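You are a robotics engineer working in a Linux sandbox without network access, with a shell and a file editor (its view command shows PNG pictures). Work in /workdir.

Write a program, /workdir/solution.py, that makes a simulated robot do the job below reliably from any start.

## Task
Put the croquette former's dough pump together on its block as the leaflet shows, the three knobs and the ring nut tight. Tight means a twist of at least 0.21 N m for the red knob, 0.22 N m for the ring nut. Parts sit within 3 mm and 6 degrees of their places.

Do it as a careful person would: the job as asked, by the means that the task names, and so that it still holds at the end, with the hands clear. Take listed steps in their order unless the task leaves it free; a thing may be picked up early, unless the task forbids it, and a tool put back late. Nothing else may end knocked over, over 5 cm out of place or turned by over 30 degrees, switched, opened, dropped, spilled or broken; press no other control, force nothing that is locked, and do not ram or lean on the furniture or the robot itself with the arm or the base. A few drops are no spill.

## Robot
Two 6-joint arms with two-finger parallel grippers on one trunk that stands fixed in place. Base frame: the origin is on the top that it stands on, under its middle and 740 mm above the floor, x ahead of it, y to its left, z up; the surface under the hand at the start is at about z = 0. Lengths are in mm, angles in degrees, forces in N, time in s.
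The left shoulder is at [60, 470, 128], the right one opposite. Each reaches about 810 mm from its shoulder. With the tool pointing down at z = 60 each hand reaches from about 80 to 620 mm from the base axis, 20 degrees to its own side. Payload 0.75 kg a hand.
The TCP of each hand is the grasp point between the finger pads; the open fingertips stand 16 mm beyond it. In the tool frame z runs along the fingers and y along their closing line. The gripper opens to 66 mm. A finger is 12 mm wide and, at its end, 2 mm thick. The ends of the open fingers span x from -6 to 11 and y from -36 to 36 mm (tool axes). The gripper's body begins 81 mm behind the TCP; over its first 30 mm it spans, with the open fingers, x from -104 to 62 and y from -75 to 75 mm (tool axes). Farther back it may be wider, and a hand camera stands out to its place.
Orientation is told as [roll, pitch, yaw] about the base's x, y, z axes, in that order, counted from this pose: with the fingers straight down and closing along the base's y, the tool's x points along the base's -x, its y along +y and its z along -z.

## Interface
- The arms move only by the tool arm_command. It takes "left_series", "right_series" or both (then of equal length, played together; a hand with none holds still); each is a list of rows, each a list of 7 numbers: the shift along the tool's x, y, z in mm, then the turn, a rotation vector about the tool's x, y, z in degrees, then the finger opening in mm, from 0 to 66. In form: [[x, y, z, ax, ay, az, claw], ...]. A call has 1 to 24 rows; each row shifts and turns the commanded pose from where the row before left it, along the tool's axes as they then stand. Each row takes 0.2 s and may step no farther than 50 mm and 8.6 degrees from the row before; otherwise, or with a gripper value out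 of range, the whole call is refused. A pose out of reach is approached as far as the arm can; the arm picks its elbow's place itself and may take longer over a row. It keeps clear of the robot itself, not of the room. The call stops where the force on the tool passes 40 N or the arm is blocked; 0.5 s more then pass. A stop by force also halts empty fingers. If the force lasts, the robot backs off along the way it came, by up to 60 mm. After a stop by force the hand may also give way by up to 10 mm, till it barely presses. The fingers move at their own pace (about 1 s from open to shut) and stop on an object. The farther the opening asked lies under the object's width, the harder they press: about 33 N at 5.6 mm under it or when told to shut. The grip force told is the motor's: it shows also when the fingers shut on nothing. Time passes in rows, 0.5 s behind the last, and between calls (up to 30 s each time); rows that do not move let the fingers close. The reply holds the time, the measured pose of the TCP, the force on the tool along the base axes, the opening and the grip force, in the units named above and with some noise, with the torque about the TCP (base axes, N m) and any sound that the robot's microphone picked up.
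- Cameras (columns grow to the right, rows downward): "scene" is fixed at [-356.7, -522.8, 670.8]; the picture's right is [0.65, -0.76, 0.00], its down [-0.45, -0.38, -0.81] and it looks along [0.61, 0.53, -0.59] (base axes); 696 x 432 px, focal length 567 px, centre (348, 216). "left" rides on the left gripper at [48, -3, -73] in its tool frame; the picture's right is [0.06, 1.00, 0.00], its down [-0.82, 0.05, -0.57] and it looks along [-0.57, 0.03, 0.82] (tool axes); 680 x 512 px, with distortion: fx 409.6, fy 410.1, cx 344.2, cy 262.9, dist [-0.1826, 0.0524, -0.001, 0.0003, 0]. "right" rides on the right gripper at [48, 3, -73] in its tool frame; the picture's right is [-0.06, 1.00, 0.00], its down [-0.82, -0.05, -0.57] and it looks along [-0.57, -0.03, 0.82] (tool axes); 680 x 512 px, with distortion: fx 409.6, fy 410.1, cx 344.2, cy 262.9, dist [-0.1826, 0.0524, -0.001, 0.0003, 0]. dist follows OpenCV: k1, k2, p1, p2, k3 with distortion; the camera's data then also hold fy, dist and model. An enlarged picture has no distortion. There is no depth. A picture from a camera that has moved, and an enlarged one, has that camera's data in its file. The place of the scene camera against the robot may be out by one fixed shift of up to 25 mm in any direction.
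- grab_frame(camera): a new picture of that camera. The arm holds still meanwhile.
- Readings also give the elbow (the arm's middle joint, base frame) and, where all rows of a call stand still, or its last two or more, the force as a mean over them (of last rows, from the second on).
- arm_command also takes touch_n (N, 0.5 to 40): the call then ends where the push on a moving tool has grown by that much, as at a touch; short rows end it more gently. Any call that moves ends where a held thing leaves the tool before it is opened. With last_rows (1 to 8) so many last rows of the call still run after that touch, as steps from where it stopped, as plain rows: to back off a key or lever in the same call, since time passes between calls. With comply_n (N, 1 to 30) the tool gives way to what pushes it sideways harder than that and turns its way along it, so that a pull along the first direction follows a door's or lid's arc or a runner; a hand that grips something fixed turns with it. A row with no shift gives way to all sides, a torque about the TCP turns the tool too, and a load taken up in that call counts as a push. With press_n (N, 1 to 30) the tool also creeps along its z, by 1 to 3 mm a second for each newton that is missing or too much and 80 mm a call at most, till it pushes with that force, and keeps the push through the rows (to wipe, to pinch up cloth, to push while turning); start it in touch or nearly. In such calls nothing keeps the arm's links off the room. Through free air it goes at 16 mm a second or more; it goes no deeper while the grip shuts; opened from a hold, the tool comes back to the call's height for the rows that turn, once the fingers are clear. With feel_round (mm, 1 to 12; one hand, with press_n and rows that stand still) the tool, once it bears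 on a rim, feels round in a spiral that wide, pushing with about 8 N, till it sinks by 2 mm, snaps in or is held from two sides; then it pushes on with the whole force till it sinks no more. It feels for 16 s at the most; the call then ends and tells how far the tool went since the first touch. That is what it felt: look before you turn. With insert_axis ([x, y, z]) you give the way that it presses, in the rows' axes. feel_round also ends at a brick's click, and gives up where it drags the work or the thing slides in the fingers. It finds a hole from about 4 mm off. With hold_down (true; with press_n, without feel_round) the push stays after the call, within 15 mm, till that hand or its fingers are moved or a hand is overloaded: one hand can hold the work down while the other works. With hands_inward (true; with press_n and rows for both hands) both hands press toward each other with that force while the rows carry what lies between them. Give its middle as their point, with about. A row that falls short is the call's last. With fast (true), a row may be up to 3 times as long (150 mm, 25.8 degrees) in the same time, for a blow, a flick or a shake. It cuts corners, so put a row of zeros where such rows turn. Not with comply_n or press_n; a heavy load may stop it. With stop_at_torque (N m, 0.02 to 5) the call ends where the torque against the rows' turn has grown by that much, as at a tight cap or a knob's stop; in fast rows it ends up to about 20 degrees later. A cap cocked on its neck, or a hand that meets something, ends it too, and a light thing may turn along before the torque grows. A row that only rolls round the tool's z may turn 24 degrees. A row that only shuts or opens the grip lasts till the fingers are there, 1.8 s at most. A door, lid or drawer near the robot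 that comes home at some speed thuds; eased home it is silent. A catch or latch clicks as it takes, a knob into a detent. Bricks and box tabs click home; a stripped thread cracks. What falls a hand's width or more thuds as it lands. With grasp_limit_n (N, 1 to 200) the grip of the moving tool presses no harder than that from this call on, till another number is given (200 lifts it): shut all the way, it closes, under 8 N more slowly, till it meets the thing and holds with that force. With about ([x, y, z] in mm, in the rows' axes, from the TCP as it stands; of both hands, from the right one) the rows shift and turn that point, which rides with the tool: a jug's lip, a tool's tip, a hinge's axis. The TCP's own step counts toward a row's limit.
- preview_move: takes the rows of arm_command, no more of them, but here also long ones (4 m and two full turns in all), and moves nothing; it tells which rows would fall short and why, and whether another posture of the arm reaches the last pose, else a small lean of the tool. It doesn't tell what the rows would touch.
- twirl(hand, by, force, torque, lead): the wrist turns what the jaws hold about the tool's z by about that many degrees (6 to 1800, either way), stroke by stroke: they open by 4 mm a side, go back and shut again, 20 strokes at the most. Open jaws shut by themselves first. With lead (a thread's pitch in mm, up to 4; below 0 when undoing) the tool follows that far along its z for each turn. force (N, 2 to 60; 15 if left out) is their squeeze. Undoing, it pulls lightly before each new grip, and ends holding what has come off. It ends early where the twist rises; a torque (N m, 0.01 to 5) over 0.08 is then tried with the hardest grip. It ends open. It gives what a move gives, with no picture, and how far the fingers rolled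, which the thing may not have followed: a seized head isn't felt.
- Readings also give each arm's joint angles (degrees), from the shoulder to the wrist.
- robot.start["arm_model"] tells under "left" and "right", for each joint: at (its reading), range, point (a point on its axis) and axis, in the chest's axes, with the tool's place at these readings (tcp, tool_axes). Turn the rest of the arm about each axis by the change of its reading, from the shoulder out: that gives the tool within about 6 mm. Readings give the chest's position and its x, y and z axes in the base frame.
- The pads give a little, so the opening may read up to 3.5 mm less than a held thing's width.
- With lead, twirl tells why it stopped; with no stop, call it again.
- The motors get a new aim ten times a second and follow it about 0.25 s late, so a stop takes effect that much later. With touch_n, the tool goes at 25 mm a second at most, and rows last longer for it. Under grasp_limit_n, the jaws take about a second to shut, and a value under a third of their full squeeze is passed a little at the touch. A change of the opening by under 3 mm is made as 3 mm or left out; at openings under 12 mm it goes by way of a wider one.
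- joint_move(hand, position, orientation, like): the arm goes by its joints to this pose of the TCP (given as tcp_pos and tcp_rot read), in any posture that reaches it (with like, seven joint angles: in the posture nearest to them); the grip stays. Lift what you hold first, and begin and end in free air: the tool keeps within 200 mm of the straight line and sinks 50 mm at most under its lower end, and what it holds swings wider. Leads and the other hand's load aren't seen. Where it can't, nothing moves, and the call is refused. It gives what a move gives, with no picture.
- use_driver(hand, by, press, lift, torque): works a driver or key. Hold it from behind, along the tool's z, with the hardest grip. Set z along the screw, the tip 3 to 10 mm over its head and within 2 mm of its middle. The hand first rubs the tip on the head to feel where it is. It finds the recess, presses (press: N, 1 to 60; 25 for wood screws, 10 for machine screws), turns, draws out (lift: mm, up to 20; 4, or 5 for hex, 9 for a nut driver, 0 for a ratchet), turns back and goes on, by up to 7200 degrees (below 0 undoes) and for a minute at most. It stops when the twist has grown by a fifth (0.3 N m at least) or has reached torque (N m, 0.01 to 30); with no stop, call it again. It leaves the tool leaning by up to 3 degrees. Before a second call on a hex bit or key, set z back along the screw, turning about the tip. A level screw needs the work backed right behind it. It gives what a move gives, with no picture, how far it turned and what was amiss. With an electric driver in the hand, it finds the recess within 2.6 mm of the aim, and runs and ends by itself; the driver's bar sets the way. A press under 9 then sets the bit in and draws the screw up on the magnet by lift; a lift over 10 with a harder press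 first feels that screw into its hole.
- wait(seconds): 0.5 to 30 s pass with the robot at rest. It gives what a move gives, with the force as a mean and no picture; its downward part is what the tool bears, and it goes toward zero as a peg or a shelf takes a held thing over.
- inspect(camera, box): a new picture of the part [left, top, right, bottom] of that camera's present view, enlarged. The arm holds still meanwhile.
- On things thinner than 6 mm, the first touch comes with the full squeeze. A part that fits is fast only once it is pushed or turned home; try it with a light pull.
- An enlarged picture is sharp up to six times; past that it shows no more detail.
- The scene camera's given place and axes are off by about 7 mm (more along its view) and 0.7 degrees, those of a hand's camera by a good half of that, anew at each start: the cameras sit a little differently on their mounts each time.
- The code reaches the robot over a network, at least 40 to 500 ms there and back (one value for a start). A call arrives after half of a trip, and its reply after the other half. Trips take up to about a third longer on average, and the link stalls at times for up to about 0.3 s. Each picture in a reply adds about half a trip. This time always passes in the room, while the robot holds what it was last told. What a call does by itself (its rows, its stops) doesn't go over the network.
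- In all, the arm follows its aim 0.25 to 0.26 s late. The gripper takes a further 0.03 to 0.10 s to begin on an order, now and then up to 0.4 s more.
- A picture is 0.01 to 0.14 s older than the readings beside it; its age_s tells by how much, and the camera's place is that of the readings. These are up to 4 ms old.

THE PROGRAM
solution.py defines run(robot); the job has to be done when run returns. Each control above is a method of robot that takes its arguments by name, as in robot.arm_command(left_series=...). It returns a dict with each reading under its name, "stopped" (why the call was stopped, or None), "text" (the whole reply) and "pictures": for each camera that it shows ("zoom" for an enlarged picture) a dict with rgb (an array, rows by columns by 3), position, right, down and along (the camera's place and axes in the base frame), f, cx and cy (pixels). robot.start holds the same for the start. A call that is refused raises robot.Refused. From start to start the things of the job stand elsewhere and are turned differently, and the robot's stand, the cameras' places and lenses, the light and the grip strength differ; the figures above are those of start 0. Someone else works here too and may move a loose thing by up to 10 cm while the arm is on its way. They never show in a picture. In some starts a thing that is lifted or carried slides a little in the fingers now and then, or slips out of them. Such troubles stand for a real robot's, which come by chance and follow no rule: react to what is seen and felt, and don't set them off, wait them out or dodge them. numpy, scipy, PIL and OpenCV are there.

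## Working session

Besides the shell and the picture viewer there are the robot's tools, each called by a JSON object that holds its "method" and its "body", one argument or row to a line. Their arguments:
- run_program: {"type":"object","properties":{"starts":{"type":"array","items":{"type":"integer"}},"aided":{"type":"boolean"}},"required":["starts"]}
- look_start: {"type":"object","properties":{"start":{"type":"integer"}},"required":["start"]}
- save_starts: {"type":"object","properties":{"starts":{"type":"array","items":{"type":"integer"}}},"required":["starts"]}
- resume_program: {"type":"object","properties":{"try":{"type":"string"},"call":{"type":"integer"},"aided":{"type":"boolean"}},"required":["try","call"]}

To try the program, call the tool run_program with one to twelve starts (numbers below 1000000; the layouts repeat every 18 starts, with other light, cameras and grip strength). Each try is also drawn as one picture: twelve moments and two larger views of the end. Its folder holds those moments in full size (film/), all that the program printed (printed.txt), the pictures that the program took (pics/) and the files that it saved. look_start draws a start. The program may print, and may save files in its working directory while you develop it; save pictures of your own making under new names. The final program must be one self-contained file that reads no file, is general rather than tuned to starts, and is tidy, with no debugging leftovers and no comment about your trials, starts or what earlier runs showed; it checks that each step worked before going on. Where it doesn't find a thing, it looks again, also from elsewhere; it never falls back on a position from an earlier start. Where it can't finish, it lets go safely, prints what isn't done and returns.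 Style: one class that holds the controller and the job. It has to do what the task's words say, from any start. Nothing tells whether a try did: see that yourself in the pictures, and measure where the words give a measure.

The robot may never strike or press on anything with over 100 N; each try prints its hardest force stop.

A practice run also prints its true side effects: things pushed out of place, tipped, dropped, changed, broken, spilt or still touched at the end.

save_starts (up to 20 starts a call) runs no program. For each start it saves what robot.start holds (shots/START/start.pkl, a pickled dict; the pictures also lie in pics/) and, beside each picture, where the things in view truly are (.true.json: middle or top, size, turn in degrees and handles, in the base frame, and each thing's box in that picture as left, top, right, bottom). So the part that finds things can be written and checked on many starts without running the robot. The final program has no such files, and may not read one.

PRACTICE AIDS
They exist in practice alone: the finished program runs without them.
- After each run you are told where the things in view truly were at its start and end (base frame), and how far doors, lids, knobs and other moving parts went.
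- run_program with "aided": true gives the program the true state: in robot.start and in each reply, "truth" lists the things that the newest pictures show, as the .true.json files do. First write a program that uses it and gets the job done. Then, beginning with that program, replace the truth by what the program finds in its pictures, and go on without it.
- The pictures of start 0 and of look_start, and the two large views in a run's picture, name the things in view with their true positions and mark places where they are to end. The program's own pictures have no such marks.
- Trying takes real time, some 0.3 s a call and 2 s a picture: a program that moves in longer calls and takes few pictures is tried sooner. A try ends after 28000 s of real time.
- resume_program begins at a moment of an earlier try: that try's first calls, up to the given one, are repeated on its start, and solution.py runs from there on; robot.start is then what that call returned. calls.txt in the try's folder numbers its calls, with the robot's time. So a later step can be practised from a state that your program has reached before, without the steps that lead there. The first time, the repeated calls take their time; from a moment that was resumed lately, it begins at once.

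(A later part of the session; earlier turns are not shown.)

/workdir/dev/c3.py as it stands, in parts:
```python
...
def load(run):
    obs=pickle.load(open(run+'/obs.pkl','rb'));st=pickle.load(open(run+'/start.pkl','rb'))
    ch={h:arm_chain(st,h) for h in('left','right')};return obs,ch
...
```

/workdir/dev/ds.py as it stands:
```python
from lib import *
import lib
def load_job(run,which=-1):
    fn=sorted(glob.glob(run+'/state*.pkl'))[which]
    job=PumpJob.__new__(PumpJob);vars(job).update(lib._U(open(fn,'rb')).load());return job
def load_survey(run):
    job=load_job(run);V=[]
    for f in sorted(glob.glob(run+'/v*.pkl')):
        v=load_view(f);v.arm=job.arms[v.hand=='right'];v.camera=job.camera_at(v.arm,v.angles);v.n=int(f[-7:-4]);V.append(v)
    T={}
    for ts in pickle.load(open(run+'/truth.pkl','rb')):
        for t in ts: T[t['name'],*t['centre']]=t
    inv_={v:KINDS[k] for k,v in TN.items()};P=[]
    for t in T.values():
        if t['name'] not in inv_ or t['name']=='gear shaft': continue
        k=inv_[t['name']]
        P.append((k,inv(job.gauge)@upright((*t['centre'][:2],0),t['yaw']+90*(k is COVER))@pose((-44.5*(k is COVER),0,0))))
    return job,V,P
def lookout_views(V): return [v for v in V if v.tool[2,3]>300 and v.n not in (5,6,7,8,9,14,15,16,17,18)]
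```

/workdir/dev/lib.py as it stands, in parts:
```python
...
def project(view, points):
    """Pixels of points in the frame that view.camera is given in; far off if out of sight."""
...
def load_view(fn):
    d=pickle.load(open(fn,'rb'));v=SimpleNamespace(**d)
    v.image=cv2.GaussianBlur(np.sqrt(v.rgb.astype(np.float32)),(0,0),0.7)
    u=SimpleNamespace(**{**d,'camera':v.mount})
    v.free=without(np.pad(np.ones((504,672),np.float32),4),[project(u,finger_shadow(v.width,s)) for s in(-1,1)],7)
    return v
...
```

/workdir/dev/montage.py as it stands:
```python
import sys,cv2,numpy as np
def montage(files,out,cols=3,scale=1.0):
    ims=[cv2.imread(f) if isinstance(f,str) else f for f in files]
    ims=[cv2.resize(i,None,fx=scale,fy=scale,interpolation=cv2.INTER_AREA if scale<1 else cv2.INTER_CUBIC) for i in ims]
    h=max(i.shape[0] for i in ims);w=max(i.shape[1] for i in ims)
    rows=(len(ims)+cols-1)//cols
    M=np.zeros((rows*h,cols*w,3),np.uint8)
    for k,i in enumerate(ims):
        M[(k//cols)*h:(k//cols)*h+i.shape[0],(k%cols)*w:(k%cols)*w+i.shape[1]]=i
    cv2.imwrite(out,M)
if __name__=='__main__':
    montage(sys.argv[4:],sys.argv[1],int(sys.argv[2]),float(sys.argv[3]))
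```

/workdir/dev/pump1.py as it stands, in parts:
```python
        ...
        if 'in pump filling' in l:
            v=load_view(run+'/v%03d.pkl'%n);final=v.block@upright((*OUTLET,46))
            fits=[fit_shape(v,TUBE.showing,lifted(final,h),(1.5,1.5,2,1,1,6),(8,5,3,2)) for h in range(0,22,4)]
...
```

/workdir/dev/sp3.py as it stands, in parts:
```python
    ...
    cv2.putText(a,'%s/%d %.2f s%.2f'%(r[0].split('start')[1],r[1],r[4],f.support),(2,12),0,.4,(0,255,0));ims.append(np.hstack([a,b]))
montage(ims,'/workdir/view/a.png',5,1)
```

```bash
cd /workdir; tail -22 runs/021_start53/out.txt | grep -v "^ \|calib" | cut -c1-250; grep -h "LEAN\|lean\|DROPPED\|SETB" runs/021_start[269]/out.txt | cut -c1-170
```

```text
[16 29s] move right [280.55  70.96 174.97] err [-0.23 -0.54  6.02  0.35 -0.24  0.16] F [-3.4 -7.1 -3.2] w 66.0
[16 29s] Traceback (most recent call last):
<run_path>.Setback: the right arm was held up on its way

[61 150s] DROPPED shaft from [ 192.86 -249.52] at [ 219.77 -202.76   67.89] -> ([203.0, -302.0, 5.0], 90, -26.0, [0.0, 11.0])
[80 189s] DROPPED knob from [368.7  453.51] at [386.77 356.42  68.74] -> ([369.0, 420.0, 12.0], 0, -41.0, [0.0, 23.0])
[99 227s] DROPPED filling tube from [ 500.77 -394.01] at [ 500.39 -374.52   67.02] -> ([493.0, -384.0, 24.0], 0, -68.0, [0.0, 48.0])
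[116 262s] DROPPED nozzle from [ 560.22 -182.26] at [ 460.59 -113.21   86.46] -> ([550.0, -151.0, 15.0], 108, -109.0, [-11.0, 41.0])
[134 301s] DROPPED knob from [299.75 156.64] at [275.95  84.71  69.96] -> ([269.0, 126.0, 13.0], 61, -102.0, [-5.0, 32.0])
[153 342s] DROPPED gear from [ 412.79 -184.05] at [ 363.09 -194.07   75.35] -> ([404.0, -184.0, 16.0], 0, -30.0, [0.0, 32.0])
[171 378s] DROPPED ring nut from [ 420.27 -299.29] at [ 418.28 -283.44   70.9 ] -> ([411.0, -300.0, 8.0], 0, 68.0, [0.0, 16.0])
[188 412s] DROPPED shaft from [ 224.99 -199.17] at [ 249.11 -151.89   68.13] -> ([207.0, -204.0, 35.0], 40, -134.0, [12.0, 57.0])
[208 452s] DROPPED knob from [ 488.82 -139.72] at [ 466.77 -147.2    69.63] -> ([483.0, -139.0, 12.0], 0, 42.0, [0.0, 23.0])
[226 490s] DROPPED gear from [479.32  58.13] at [456.27  50.04  67.22] -> ([463.0, 63.0, 16.0], 0, 14.0, [0.0, 32.0])
[260 537s] DROPPED seal from [ 210.07 -434.4 ] at [ 265.35 -391.82   75.58] -> ([211.0, -430.0, 3.0], 0, -150.0, [0.0, 5.0])
[279 579s] DROPPED cover from [182.27 173.52] at [191.28 160.79  70.4 ] -> ([129.0, 167.0, 17.0], 0, 98.0, [0.0, 34.0])
[60 132s] DROPPED shaft from [ 289.23 -232.35] at [ 312.65 -216.25   79.2 ] -> ([299.0, -222.0, 44.0], 0, -96.0, [20.0, 67.0])
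[78 164s] DROPPED knob from [345.33 182.32] at [336.88 164.97  68.54] -> ([312.0, 237.0, 12.0], 180, 82.0, [0.0, 23.0])
[96 197s] DROPPED filling tube from [482.49  -4.35] at [363.38 -64.49  75.87] -> ([415.0, -35.0, 9.0], 101, 25.0, [-12.0, 30.0])
[113 226s] DROPPED nozzle from [ 387.21 -157.69] at [ 366.54 -116.42   85.83] -> ([413.0, -168.0, 18.0], 0, -91.0, [0.0, 36.0])
[131 258s] DROPPED knob from [487.59 342.59] at [434.85 222.38  69.02] -> ([472.0, 303.0, 12.0], 0, -78.0, [0.0, 23.0])
[149 291s] DROPPED gear from [ 433.29 -232.97] at [ 386.23 -223.1    71.68] -> ([438.0, -238.0, 16.0], 0, 179.0, [0.0, 32.0])
[166 322s] DROPPED ring nut from [ 202.8 -397.7] at [ 241.45 -361.25   74.46] -> ([207.0, -394.0, 8.0], 0, -83.0, [0.0, 16.0])
[185 354s] DROPPED shaft from [ 306.26 -288.25] at [ 313.7  -215.54   78.56] -> ([316.0, -240.0, 44.0], 0, -63.0, [20.0, 67.0])
[203 387s] DROPPED knob from [499.85 118.97] at [452.17  65.91  70.35] -> ([490.0, 128.0, 14.0], 57, 4.0, [-10.0, 37.0])
[220 419s] DROPPED gear from [  87.79 -157.92] at [  95.35 -152.12   68.56] -> ([92.0, -154.0, 16.0], 0, -134.0, [0.0, 32.0])
[239 455s] DROPPED seal from [  94.71 -280.78] at [ 124.   -252.79   72.65] -> ([101.0, -276.0, 3.0], 0, 5.0, [0.0, 5.0])
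[258 491s] DROPPED cover from [109.71 250.11] at [218.87 186.98  74.9 ] -> ([181.0, 256.0, 17.0], 0, -48.0, [0.0, 34.0])
[66 142s] DROPPED shaft from [ 363.79 -182.43] at [ 349.38 -182.51   77.86] -> ([356.0, -188.0, 28.0], 0, -87.0, [4.0, 51.0])
[84 176s] DROPPED knob from [368.62 301.85] at [327.41 231.62  68.39] -> ([393.0, 303.0, 12.0], 180, 98.0, [0.0, 23.0])
[100 205s] DROPPED filling tube from [476.16 161.13] at [392.27  66.97  75.49] -> ([415.0, 79.0, 24.0], 0, 106.0, [0.0, 48.0])
[120 242s] DROPPED nozzle from [ 207.05 -140.65] at [ 219.33 -119.91   70.78] -> ([190.0, -151.0, 18.0], 0, 148.0, [0.0, 36.0])
[138 276s] DROPPED knob from [364.03 399.64] at [338.87 279.7   68.72] -> ([273.0, 292.0, 12.0], 180, -172.0, [0.0, 23.0])
[155 308s] DROPPED gear from [457.69  93.58] at [356.23 175.51  76.55] -> ([410.0, 124.0, 16.0], 0, 110.0, [0.0, 32.0])
[175 345s] DROPPED ring nut from [ 232.06 -261.05] at [ 275.31 -185.69   76.42] -> ([232.0, -254.0, 8.0], 0, 82.0, [0.0, 16.0])
[192 375s] DROPPED shaft from [ 378.09 -123.95] at [ 357.29 -167.28   74.81] -> ([370.0, -130.0, 28.0], 0, -101.0, [4.0, 51.0])
[212 412s] DROPPED knob from [461.13 320.19] at [397.95 247.83  71.67] -> ([454.0, 302.0, 12.0], 0, 54.0, [0.0, 23.0])
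[231 447s] DROPPED gear from [ 465.18 -269.02] at [ 409.13 -200.75   75.59] -> ([451.0, -272.0, 16.0], 0, -77.0, [0.0, 32.0])
[251 484s] DROPPED seal from [416.09 -44.74] at [394.53 -18.94  81.15] -> ([404.0, -46.0, 3.0], 0, -33.0, [0.0, 5.0])
[272 525s] DROPPED cover from [110.16 300.64] at [144.4  251.67  68.74] -> ([138.0, 246.0, 17.0], 0, -152.0, [0.0, 34.0])
```

```bash
cd /workdir/dev; cat > dr1.py <<'E'
from ds import *
from montage import montage
ims=[]
for run in sorted(glob.glob('/workdir/runs/021_start[269]')):
    D=pickle.load(open(run+'/drops.pkl','rb'))
    for i,(n,k,t,m) in enumerate(D):
        if (t['tilt']>10 or (k=='shaft' and t['centre'][2]>30)) and (i+1==len(D) or D[i+1][1]!=k or D[i-1][1]!=k):
            v=load_view(run+'/v%03d.pkl'%n);h=int(36*410/norm(v.camera[:3,3]-m));x,y=np.clip(project(v,m).astype(int),h,[680-h,512-h])
            a=cv2.resize(v.rgb[y-h:y+h,x-h:x+h,::-1],(230,230),interpolation=cv2.INTER_CUBIC);cv2.putText(a,'%s/%d %s %d'%(run[-1],n,k,t['tilt']),(2,12),0,.45,(0,255,0));ims.append(a)
montage(ims,'/workdir/view/a.png',8,1)
E
python3 dr1.py
```

```text
(no output)
```

View /workdir/view/a.png

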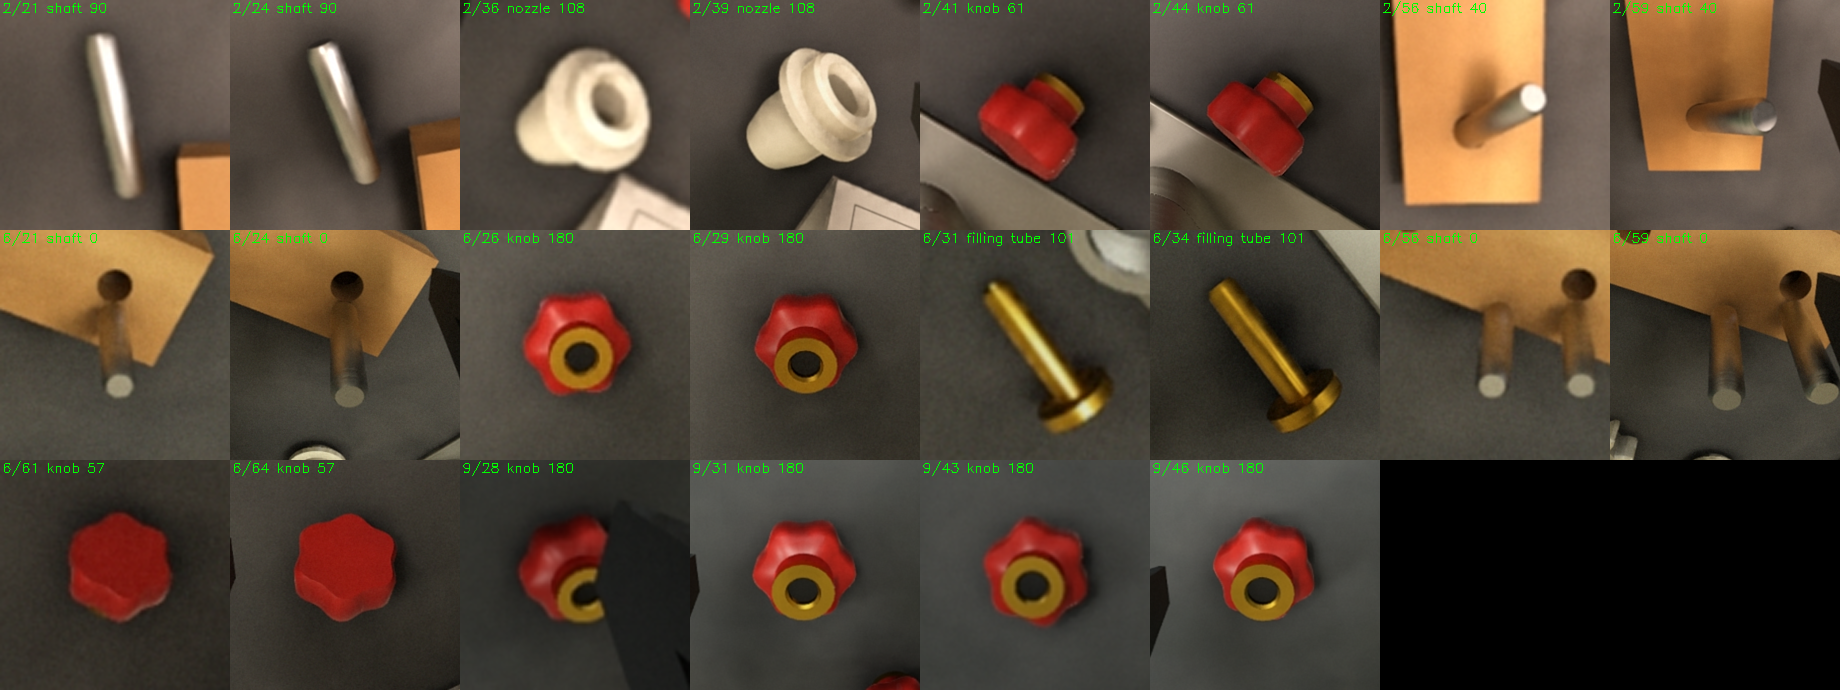

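```bash
cd /workdir && ls && wc -l src/* && cat dev/mk.sh && cat dev/whole.py
```

```text
__pycache__
dev
pics
runs
shots
solution.py
src
src_v20
start0
view
   17 src/00_head.py
   59 src/10_geom.py
  104 src/20_shapes.py
  126 src/30_models.py
  145 src/40_vision.py
  121 src/45_find.py
  154 src/50_kin.py
   32 src/55_misc.py
  247 src/60_arm.py
  101 src/62_where.py
  165 src/65_plan.py
  247 src/70_hand.py
   83 src/80_job.py
    4 src/90_run.py
 1605 total
#!/bin/bash
cd /workdir; cat src/[0-9]*.py dev/hooks.py dev/dbg.py > dev/lib.py
if [ -n "$1" ]; then cat src/[0-9]*.py dev/hooks.py "$@" > solution.py; python3 -m py_compile solution.py; fi
def run(robot):
    try: PumpJob(Spy(robot)).work()
    except Exception: LOG(traceback.format_exc());print('CRASH',traceback.format_exc()[-400:])
    pickle.dump(MOVES,open('moves.pkl','wb'))
```

```bash
cd /workdir && cat src/00_head.py src/10_geom.py src/20_shapes.py src/30_models.py
```

```text
"""Puts the croquette former's dough pump together with two arms and their hand cameras.

Lengths are in mm and angles in degrees. A pose is a 4 x 4 matrix. The motors' readings are
only roughly where the hands are, so each arm is calibrated against the pump block, and every
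grasp and insertion is aimed by fitting edge models of the parts to a fresh picture.
"""
from collections import namedtuple
from functools import lru_cache, partial
from itertools import islice, product
from types import SimpleNamespace

import cv2
import numpy as np
from numpy.linalg import inv, norm
from scipy.optimize import least_squares
from scipy.spatial.transform import Rotation


# ---------------------------------------------------------------- poses

FINGERS_DOWN = np.diag([-1.0, 1.0, -1.0])


def pose(position=(0, 0, 0), rotation=np.eye(3)):
    matrix = np.eye(4)
    matrix[:3, :3], matrix[:3, 3] = rotation, position
    return matrix


def turn(vector):
    """The rotation matrix of a rotation vector."""
    return cv2.Rodrigues(np.radians(np.asarray(vector, float)))[0]


def turn_of(rotation):
    """The rotation vector of a rotation matrix."""
    return Rotation.from_matrix(rotation[:3, :3]).as_rotvec(degrees=True)


def upright(position, yaw=0.0):
    return pose(position, turn((0, 0, yaw)))


def hand_pose(position, yaw, pitch=0.0):
    """A tool pose with the fingers down; the hand camera looks toward the yaw."""
    return pose(position, turn((0, 0, yaw)) @ turn((0, pitch, 0)) @ FINGERS_DOWN)


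def yaw_of(frame):
    return np.degrees(np.arctan2(-frame[0, 1], frame[1, 1]))


def tilt_of(frame):
    return np.degrees(np.arccos(min(1.0, abs(frame[2, 2]))))


def wrap(angle, period=360.0):
    return (angle + period / 2) % period - period / 2


def apply(frame, points):
    return np.asarray(points, float) @ frame[:3, :3].T + frame[:3, 3]


def nudged(frame, step):
    """The frame shifted by step[:3] and turned about its origin by step[3:], in outer axes."""
    return pose(frame[:3, 3] + step[:3], turn(step[3:]) @ frame[:3, :3])


def step_between(start, end):
    return np.r_[end[:3, 3] - start[:3, 3], turn_of(end[:3, :3] @ start[:3, :3].T)]


def lifted(frame, height):
    return pose(frame[:3, 3] + (0, 0, height), frame[:3, :3])


# ---------------------------------------------------------------- shapes

CELL = 0.25


def circle(radius, centre=(0, 0), corners=48):
    angle = np.arange(corners) * 2 * np.pi / corners
    return np.c_[np.cos(angle), np.sin(angle)] * radius + centre


def lobed(radius, depth, lobes):
    points = circle(1.0, corners=12 * lobes)
    return points * (radius + depth * np.cos(np.arange(12 * lobes) * np.pi / 6))[:, None]


def rectangle(x0, x1, y0, y1):
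    return np.array([(x0, y0), (x1, y0), (x1, y1), (x0, y1)], float)


def hull(*outlines):
    return cv2.convexHull(np.vstack(outlines).astype(np.float32))[:, 0].astype(float)


def ring(outline, z):
    return np.c_[outline, np.full(len(outline), float(z))]


def prism(outline, *heights):
    return [ring(outline, z) for z in heights]


def lathe(*profile, centre=(0, 0)):
    return [ring(circle(radius, centre), z) for radius, z in profile]


def along_lines(starts, ends, spacing):
    """Evenly spaced points on a chain of straight lines, each with the line's direction."""
    lengths = norm(ends - starts, axis=1) + 1e-9
    reached = np.cumsum(lengths)
    count = max(2, int(round(reached[-1] / spacing)))
    at = (np.arange(count) + 0.5) * reached[-1] / count
    line = np.searchsorted(reached, at)
    direction = (ends - starts)[line] / lengths[line, None]
    return np.c_[ends[line] - direction * (reached[line] - at)[:, None], direction]


def solid(bodies, holes=(), extras=(), hollows=(), spacing=1.5, plain=()):
    """An edge model from stacks of rings: bodies, holes cut from above, extras on top, hollows below.

    The rings of a stack rise; its rims are edges, apart from those listed in plain.
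    """
    stacks = [*bodies, *holes, *extras, *hollows]
    corners = np.vstack([r for stack in stacks for r in stack])
    origin = corners[:, :2].min(0) - 2
    size = ((corners[:, :2].max(0) + 2 - origin) / CELL).astype(int)

    def layer(stack, blank, order):
        heights = np.full(size, blank, np.float32)
        levels = [low + (high - low) * part for low, high in zip(stack, stack[1:])
                  for part in np.linspace(0, 1, 9)]
        for level in levels[::order]:
            cells = np.round((level[:, 1::-1] - origin[::-1]) / CELL * 16).astype(np.int32)
            cv2.fillPoly(heights, [cells], float(level[0, 2]), shift=4)
        return heights

    top = np.min([np.max([layer(stack, 0, 1) for stack in bodies], 0),
                  *(layer(stack, 1e3, -1) for stack in holes)], 0)
    top = np.max([top, *(layer(stack, 0, 1) for stack in extras)], 0)
    bottom = np.max([np.min([layer(stack, 1e3, -1) for stack in bodies], 0),
                     *(layer(stack, 0, 1) for stack in hollows)], 0)
    rims = np.vstack([along_lines(r, np.roll(r, -1, 0), spacing) for stack in stacks
                      for r in stack if not any(r is other for other in plain)])
    shape = SimpleNamespace(origin=origin, spacing=spacing, corners=corners, height=corners[:, 2].max(),
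                            relief=np.dstack([cv2.dilate(bottom, None), cv2.erode(top, None)]),
                            walls=[w for stack in (*bodies, *extras) for w in zip(stack, stack[1:])])
    across = np.c_[rims[:, 4], -rims[:, 3], np.zeros(len(rims))]
    sides = [relief_at(shape, rims[:, :3] + side * across) for side in (-0.8, 0.8)]
    shape.rims = rims[np.abs(sides[0] - sides[1]).max(1) > 0.2]
    return shape


def relief_at(shape, points):
    """The heights of a shape's underside and top at these points."""
    cell = np.round((points[..., :2] - shape.origin) / CELL).astype(int)
    cell = np.clip(cell, 0, np.array(shape.relief.shape[:2]) - 1)
    return shape.relief[cell[..., 0], cell[..., 1]]


def edges_seen(shape, eye):
    """The rims and outlines of a shape that an eye in its frame sees: points and directions."""
    edges = [shape.rims]
    for low, high in shape.walls:
        normal = np.cross(np.roll(low, -1, 0) - low, high - low)
        facing = np.einsum('ij,ij->i', normal, eye - low) > 0
        if high[0, 2] - low[0, 2] > 2 * shape.spacing:
            edges += [along_lines(low[i:i + 1], high[i:i + 1], shape.spacing)
                      for i in np.flatnonzero(facing != np.roll(facing, 1))]
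    edges = np.vstack(edges)
    ray = eye - edges[:, :3]
    ray /= norm(ray, axis=1)[:, None]
    path = edges[:, None, :3] + ray[:, None] * np.arange(1.0, 1.6 * max(shape.height, 24), 0.7)[:, None]
    bottom, top = np.moveaxis(relief_at(shape, path), 2, 0)
    return edges[((path[..., 2] >= top) | (path[..., 2] <= bottom)).all(1)]

# ---------------------------------------------------------------- the pump, in its block's frame

BORES = np.array([(0, -20.5), (0, 20.5)])
STUDS = np.array([(50.0, 0.0), (-48.0, 68.0), (-48.0, -68.0)])
INLET, OUTLET = np.array([-48.0, 0.0]), np.array([38.0, -75.0])
POCKET_Z, BLOCK_Z, STUD_Z, OUTLET_Z = 20.0, 38.0, 55.0, 64.0
PUMP_OUTLINE = hull(*(circle(17, stud) for stud in STUDS), [(-74.1, 0), (21.5, 49.4), (21.5, -49.4)])
HOLDER_HOLES = np.array([(-30.0, 0.0, 4.0), (30.0, 0.0, 4.0)])
FULL_GRIP = 200


def block_shape():
    plate = prism(rectangle(-83.7, 75.9, -104.7, 104.7), 0, 3.2)
    body = prism(PUMP_OUTLINE, 3.2, BLOCK_Z)
    lug = prism(hull(circle(21, OUTLET), [(0, -55.6), (34, -31)]), 3.2, BLOCK_Z)
    pockets = [prism(circle(25.8, bore), POCKET_Z, BLOCK_Z) for bore in BORES]
    pockets.append(prism(rectangle(-54.2, 32, -6.15, 6.15), POCKET_Z, BLOCK_Z))
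    bores = [prism(circle(5.25, bore), 4, POCKET_Z) for bore in BORES]
    studs = [lathe((4, BLOCK_Z), (4, STUD_Z - 1), (3, STUD_Z), centre=stud) for stud in STUDS]
    outlet = lathe((18.65, BLOCK_Z), (18.65, OUTLET_Z), centre=OUTLET)
    mouth = lathe((13.4, OUTLET_Z - 18), (13.4, OUTLET_Z - 1), (14.4, OUTLET_Z), centre=OUTLET)
    plain = [stack[0] for stack in (plate, body, lug, mouth, *pockets, *bores, *studs)]
    return solid([plate, body, lug, outlet], [*pockets, *bores, mouth], studs, spacing=2.0,
                 plain=plain + [mouth[1], *(stud[1] for stud in studs)])


def holder_shape():
    return solid([prism(rectangle(-55, 55, -22.5, 22.5), 0, 20)], spacing=2.0)


def shaft_shape(sunk):
    foot = [(5, sunk)] if sunk else [(3.7, 0), (5, 1.3)]
    return solid([lathe(*foot, (5, 45.7), (3.7, 47))], spacing=0.7)


def gear_shape():
    def teeth(shrink):
        flank = [(14.45, 3.6 - shrink), (19.7, 3.2 - shrink), (24.25 - shrink, 1.35 - shrink / 2)]
        tooth = np.array([*((x, -y) for x, y in flank), *flank[::-1], (13.75, 5.7)])
        return np.vstack([tooth @ turn((0, 0, 45 * k))[:2, :2].T for k in range(8)])

    wheel = [ring(teeth(0), 0), ring(teeth(0), 16), ring(teeth(1), 17.5)]
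    return solid([wheel, lathe((11, 17.5), (11, 32))], [lathe((5.4, 0), (5.4, 31), (6.4, 32))], spacing=1.0)


def cover_shape():
    holes = [*(circle(11.8, bore) for bore in BORES), *(circle(4.7, stud) for stud in STUDS)]
    holes = [prism(hole - INLET, 0, 8) for hole in holes] + [lathe((11.9, 0), (11.9, 34))]
    return solid([prism(PUMP_OUTLINE - INLET, 0, 8), lathe((13.9, 8), (13.9, 34))], holes, spacing=2.0,
                 plain=[hole[0] for hole in holes])


def knob_shape():
    head = [ring(lobed(radius, 1.1, 6), z) for radius, z in ((14.75, 10.5), (14.75, 21.3), (13.4, 23))]
    return solid([lathe((8, 0), (8, 10.5)), head], spacing=1.0)


def tube_shape(sunk):
    pipe = lathe((4.95, max(5, sunk)), (4.95, 46.6), (3.7, 48))
    if sunk:
        return solid([pipe], [lathe((3.3, sunk), (3.3, 48))], spacing=0.8, plain=pipe[:1])
    return solid([lathe((12.9, 0), (12.9, 5)), pipe], [lathe((3.3, 0), (3.3, 48))], spacing=1.0)


def seal_shape(squash=(1, 1, 1)):
    wall, hole = lathe((12.65, 0), (12.65, 5)), lathe((5.85, 1), (5.85, 4), (6.7, 5))
    return solid([[rim * squash for rim in wall]], [[rim * squash for rim in hole]], spacing=0.8)


def nozzle_shape():
    return solid([lathe((12.8, 0), (12.8, 6)), lathe((18.1, 6), (18.1, 9)),
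                  lathe((12.1, 9), (12.1, 25.8), (9.6, 36))], [lathe((7, 0), (7, 36))], spacing=1.0)


def nut_shape():
    return solid([lathe((23.55, 0), (23.55, 15), (22.6, 16))], [lathe((12.9, 12), (12.9, 16))], spacing=1.2)


def leaflet_face(across, height):
    """Points on the leaning leaflet, in a frame at the middle of its foot with x away from the reader."""
    across, height = np.broadcast_arrays(across, height)
    return np.stack([0.5 * height, across, height], -1).reshape(-1, 3)


def part_kind(name, shape, colour, count=1, period=0, sure=0.47, width=0.0, tips=0.0, contact=0.0,
              squeeze=FULL_GRIP, pitch=0.0, turns=0, tight=0.0, showing=None, held=None):
    """What there is to know of a kind of part.

    It looks the same after a turn by period, and counts as found from a score of sure on. The fingers take it where it is width wide, with their
    tips that high over its foot and contact of their length on it. A threaded part has a pitch, runs
    down in about so many turns and is tight from that twist on. showing is what can be seen of it
    when it stands in a bore, held its shape between the fingers.
    """
    return SimpleNamespace(name=name, shape=shape, colour=colour, count=count, period=period, sure=sure, width=width,
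                           tips=tips, contact=contact, squeeze=squeeze, pitch=pitch, turns=turns, tight=tight,
                           showing=showing or shape, held=held or shape, off_centre=0.0 if pitch else 2.5,
                           radius=norm(shape.corners[:, :2], axis=1).max())


BLOCK = block_shape()
HOLDER = part_kind('shaft block', holder_shape(), 'warm', period=180, sure=0.58)
SHAFT = part_kind('shaft', shaft_shape(0), 'white', 2, width=10, tips=27, contact=18, showing=shaft_shape(16))
GEAR = part_kind('gear', gear_shape(), 'white', 2, period=45, width=22, tips=20, contact=12)
COVER = part_kind('cover', cover_shape(), None, period=360, sure=0.58, width=28, tips=12, contact=20)
KNOB = part_kind('knob', knob_shape(), 'red', 3, period=60, width=30, tips=8, contact=16,
                 pitch=1.25, turns=6, tight=0.21)
TUBE = part_kind('filling tube', tube_shape(0), 'warm', width=10, tips=27, contact=18, showing=tube_shape(18))
SEAL = part_kind('seal', seal_shape(), 'blue', width=25, tips=0.5, contact=4, squeeze=6,
                 held=seal_shape((1.02, 0.93, 1)))
NOZZLE = part_kind('nozzle', nozzle_shape(), 'white', width=24, tips=14, contact=12)
NUT = part_kind('ring nut', nut_shape(), 'warm', sure=0.58, width=48, tips=3, contact=12, pitch=2.0, turns=3,
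                tight=0.22)
ON_TABLE = (HOLDER, GEAR, COVER, KNOB, TUBE, SEAL, NOZZLE, NUT)

# The leaflet's steps: the part, where it goes, and the heights of its foot where it first meets
# the pump, where the fingers let it go and where it ends.
Step = namedtuple('Step', 'kind spots entry release final')
STEPS = (Step(SHAFT, BORES, POCKET_Z, 4.0, 4.0),
         Step(GEAR, BORES, 51.0, POCKET_Z, POCKET_Z),
         Step(COVER, [INLET], STUD_Z, BLOCK_Z, BLOCK_Z),
         Step(KNOB, STUDS, STUD_Z, 53.5, 46.0),
         Step(TUBE, [OUTLET], OUTLET_Z, 46.0, 46.0),
         Step(SEAL, [OUTLET], 94.0, 65.0, 52.0),
         Step(NOZZLE, [OUTLET], 94.0, 57.0, 57.0),
         Step(NUT, [OUTLET], 94.0, 62.4, 56.0))
```

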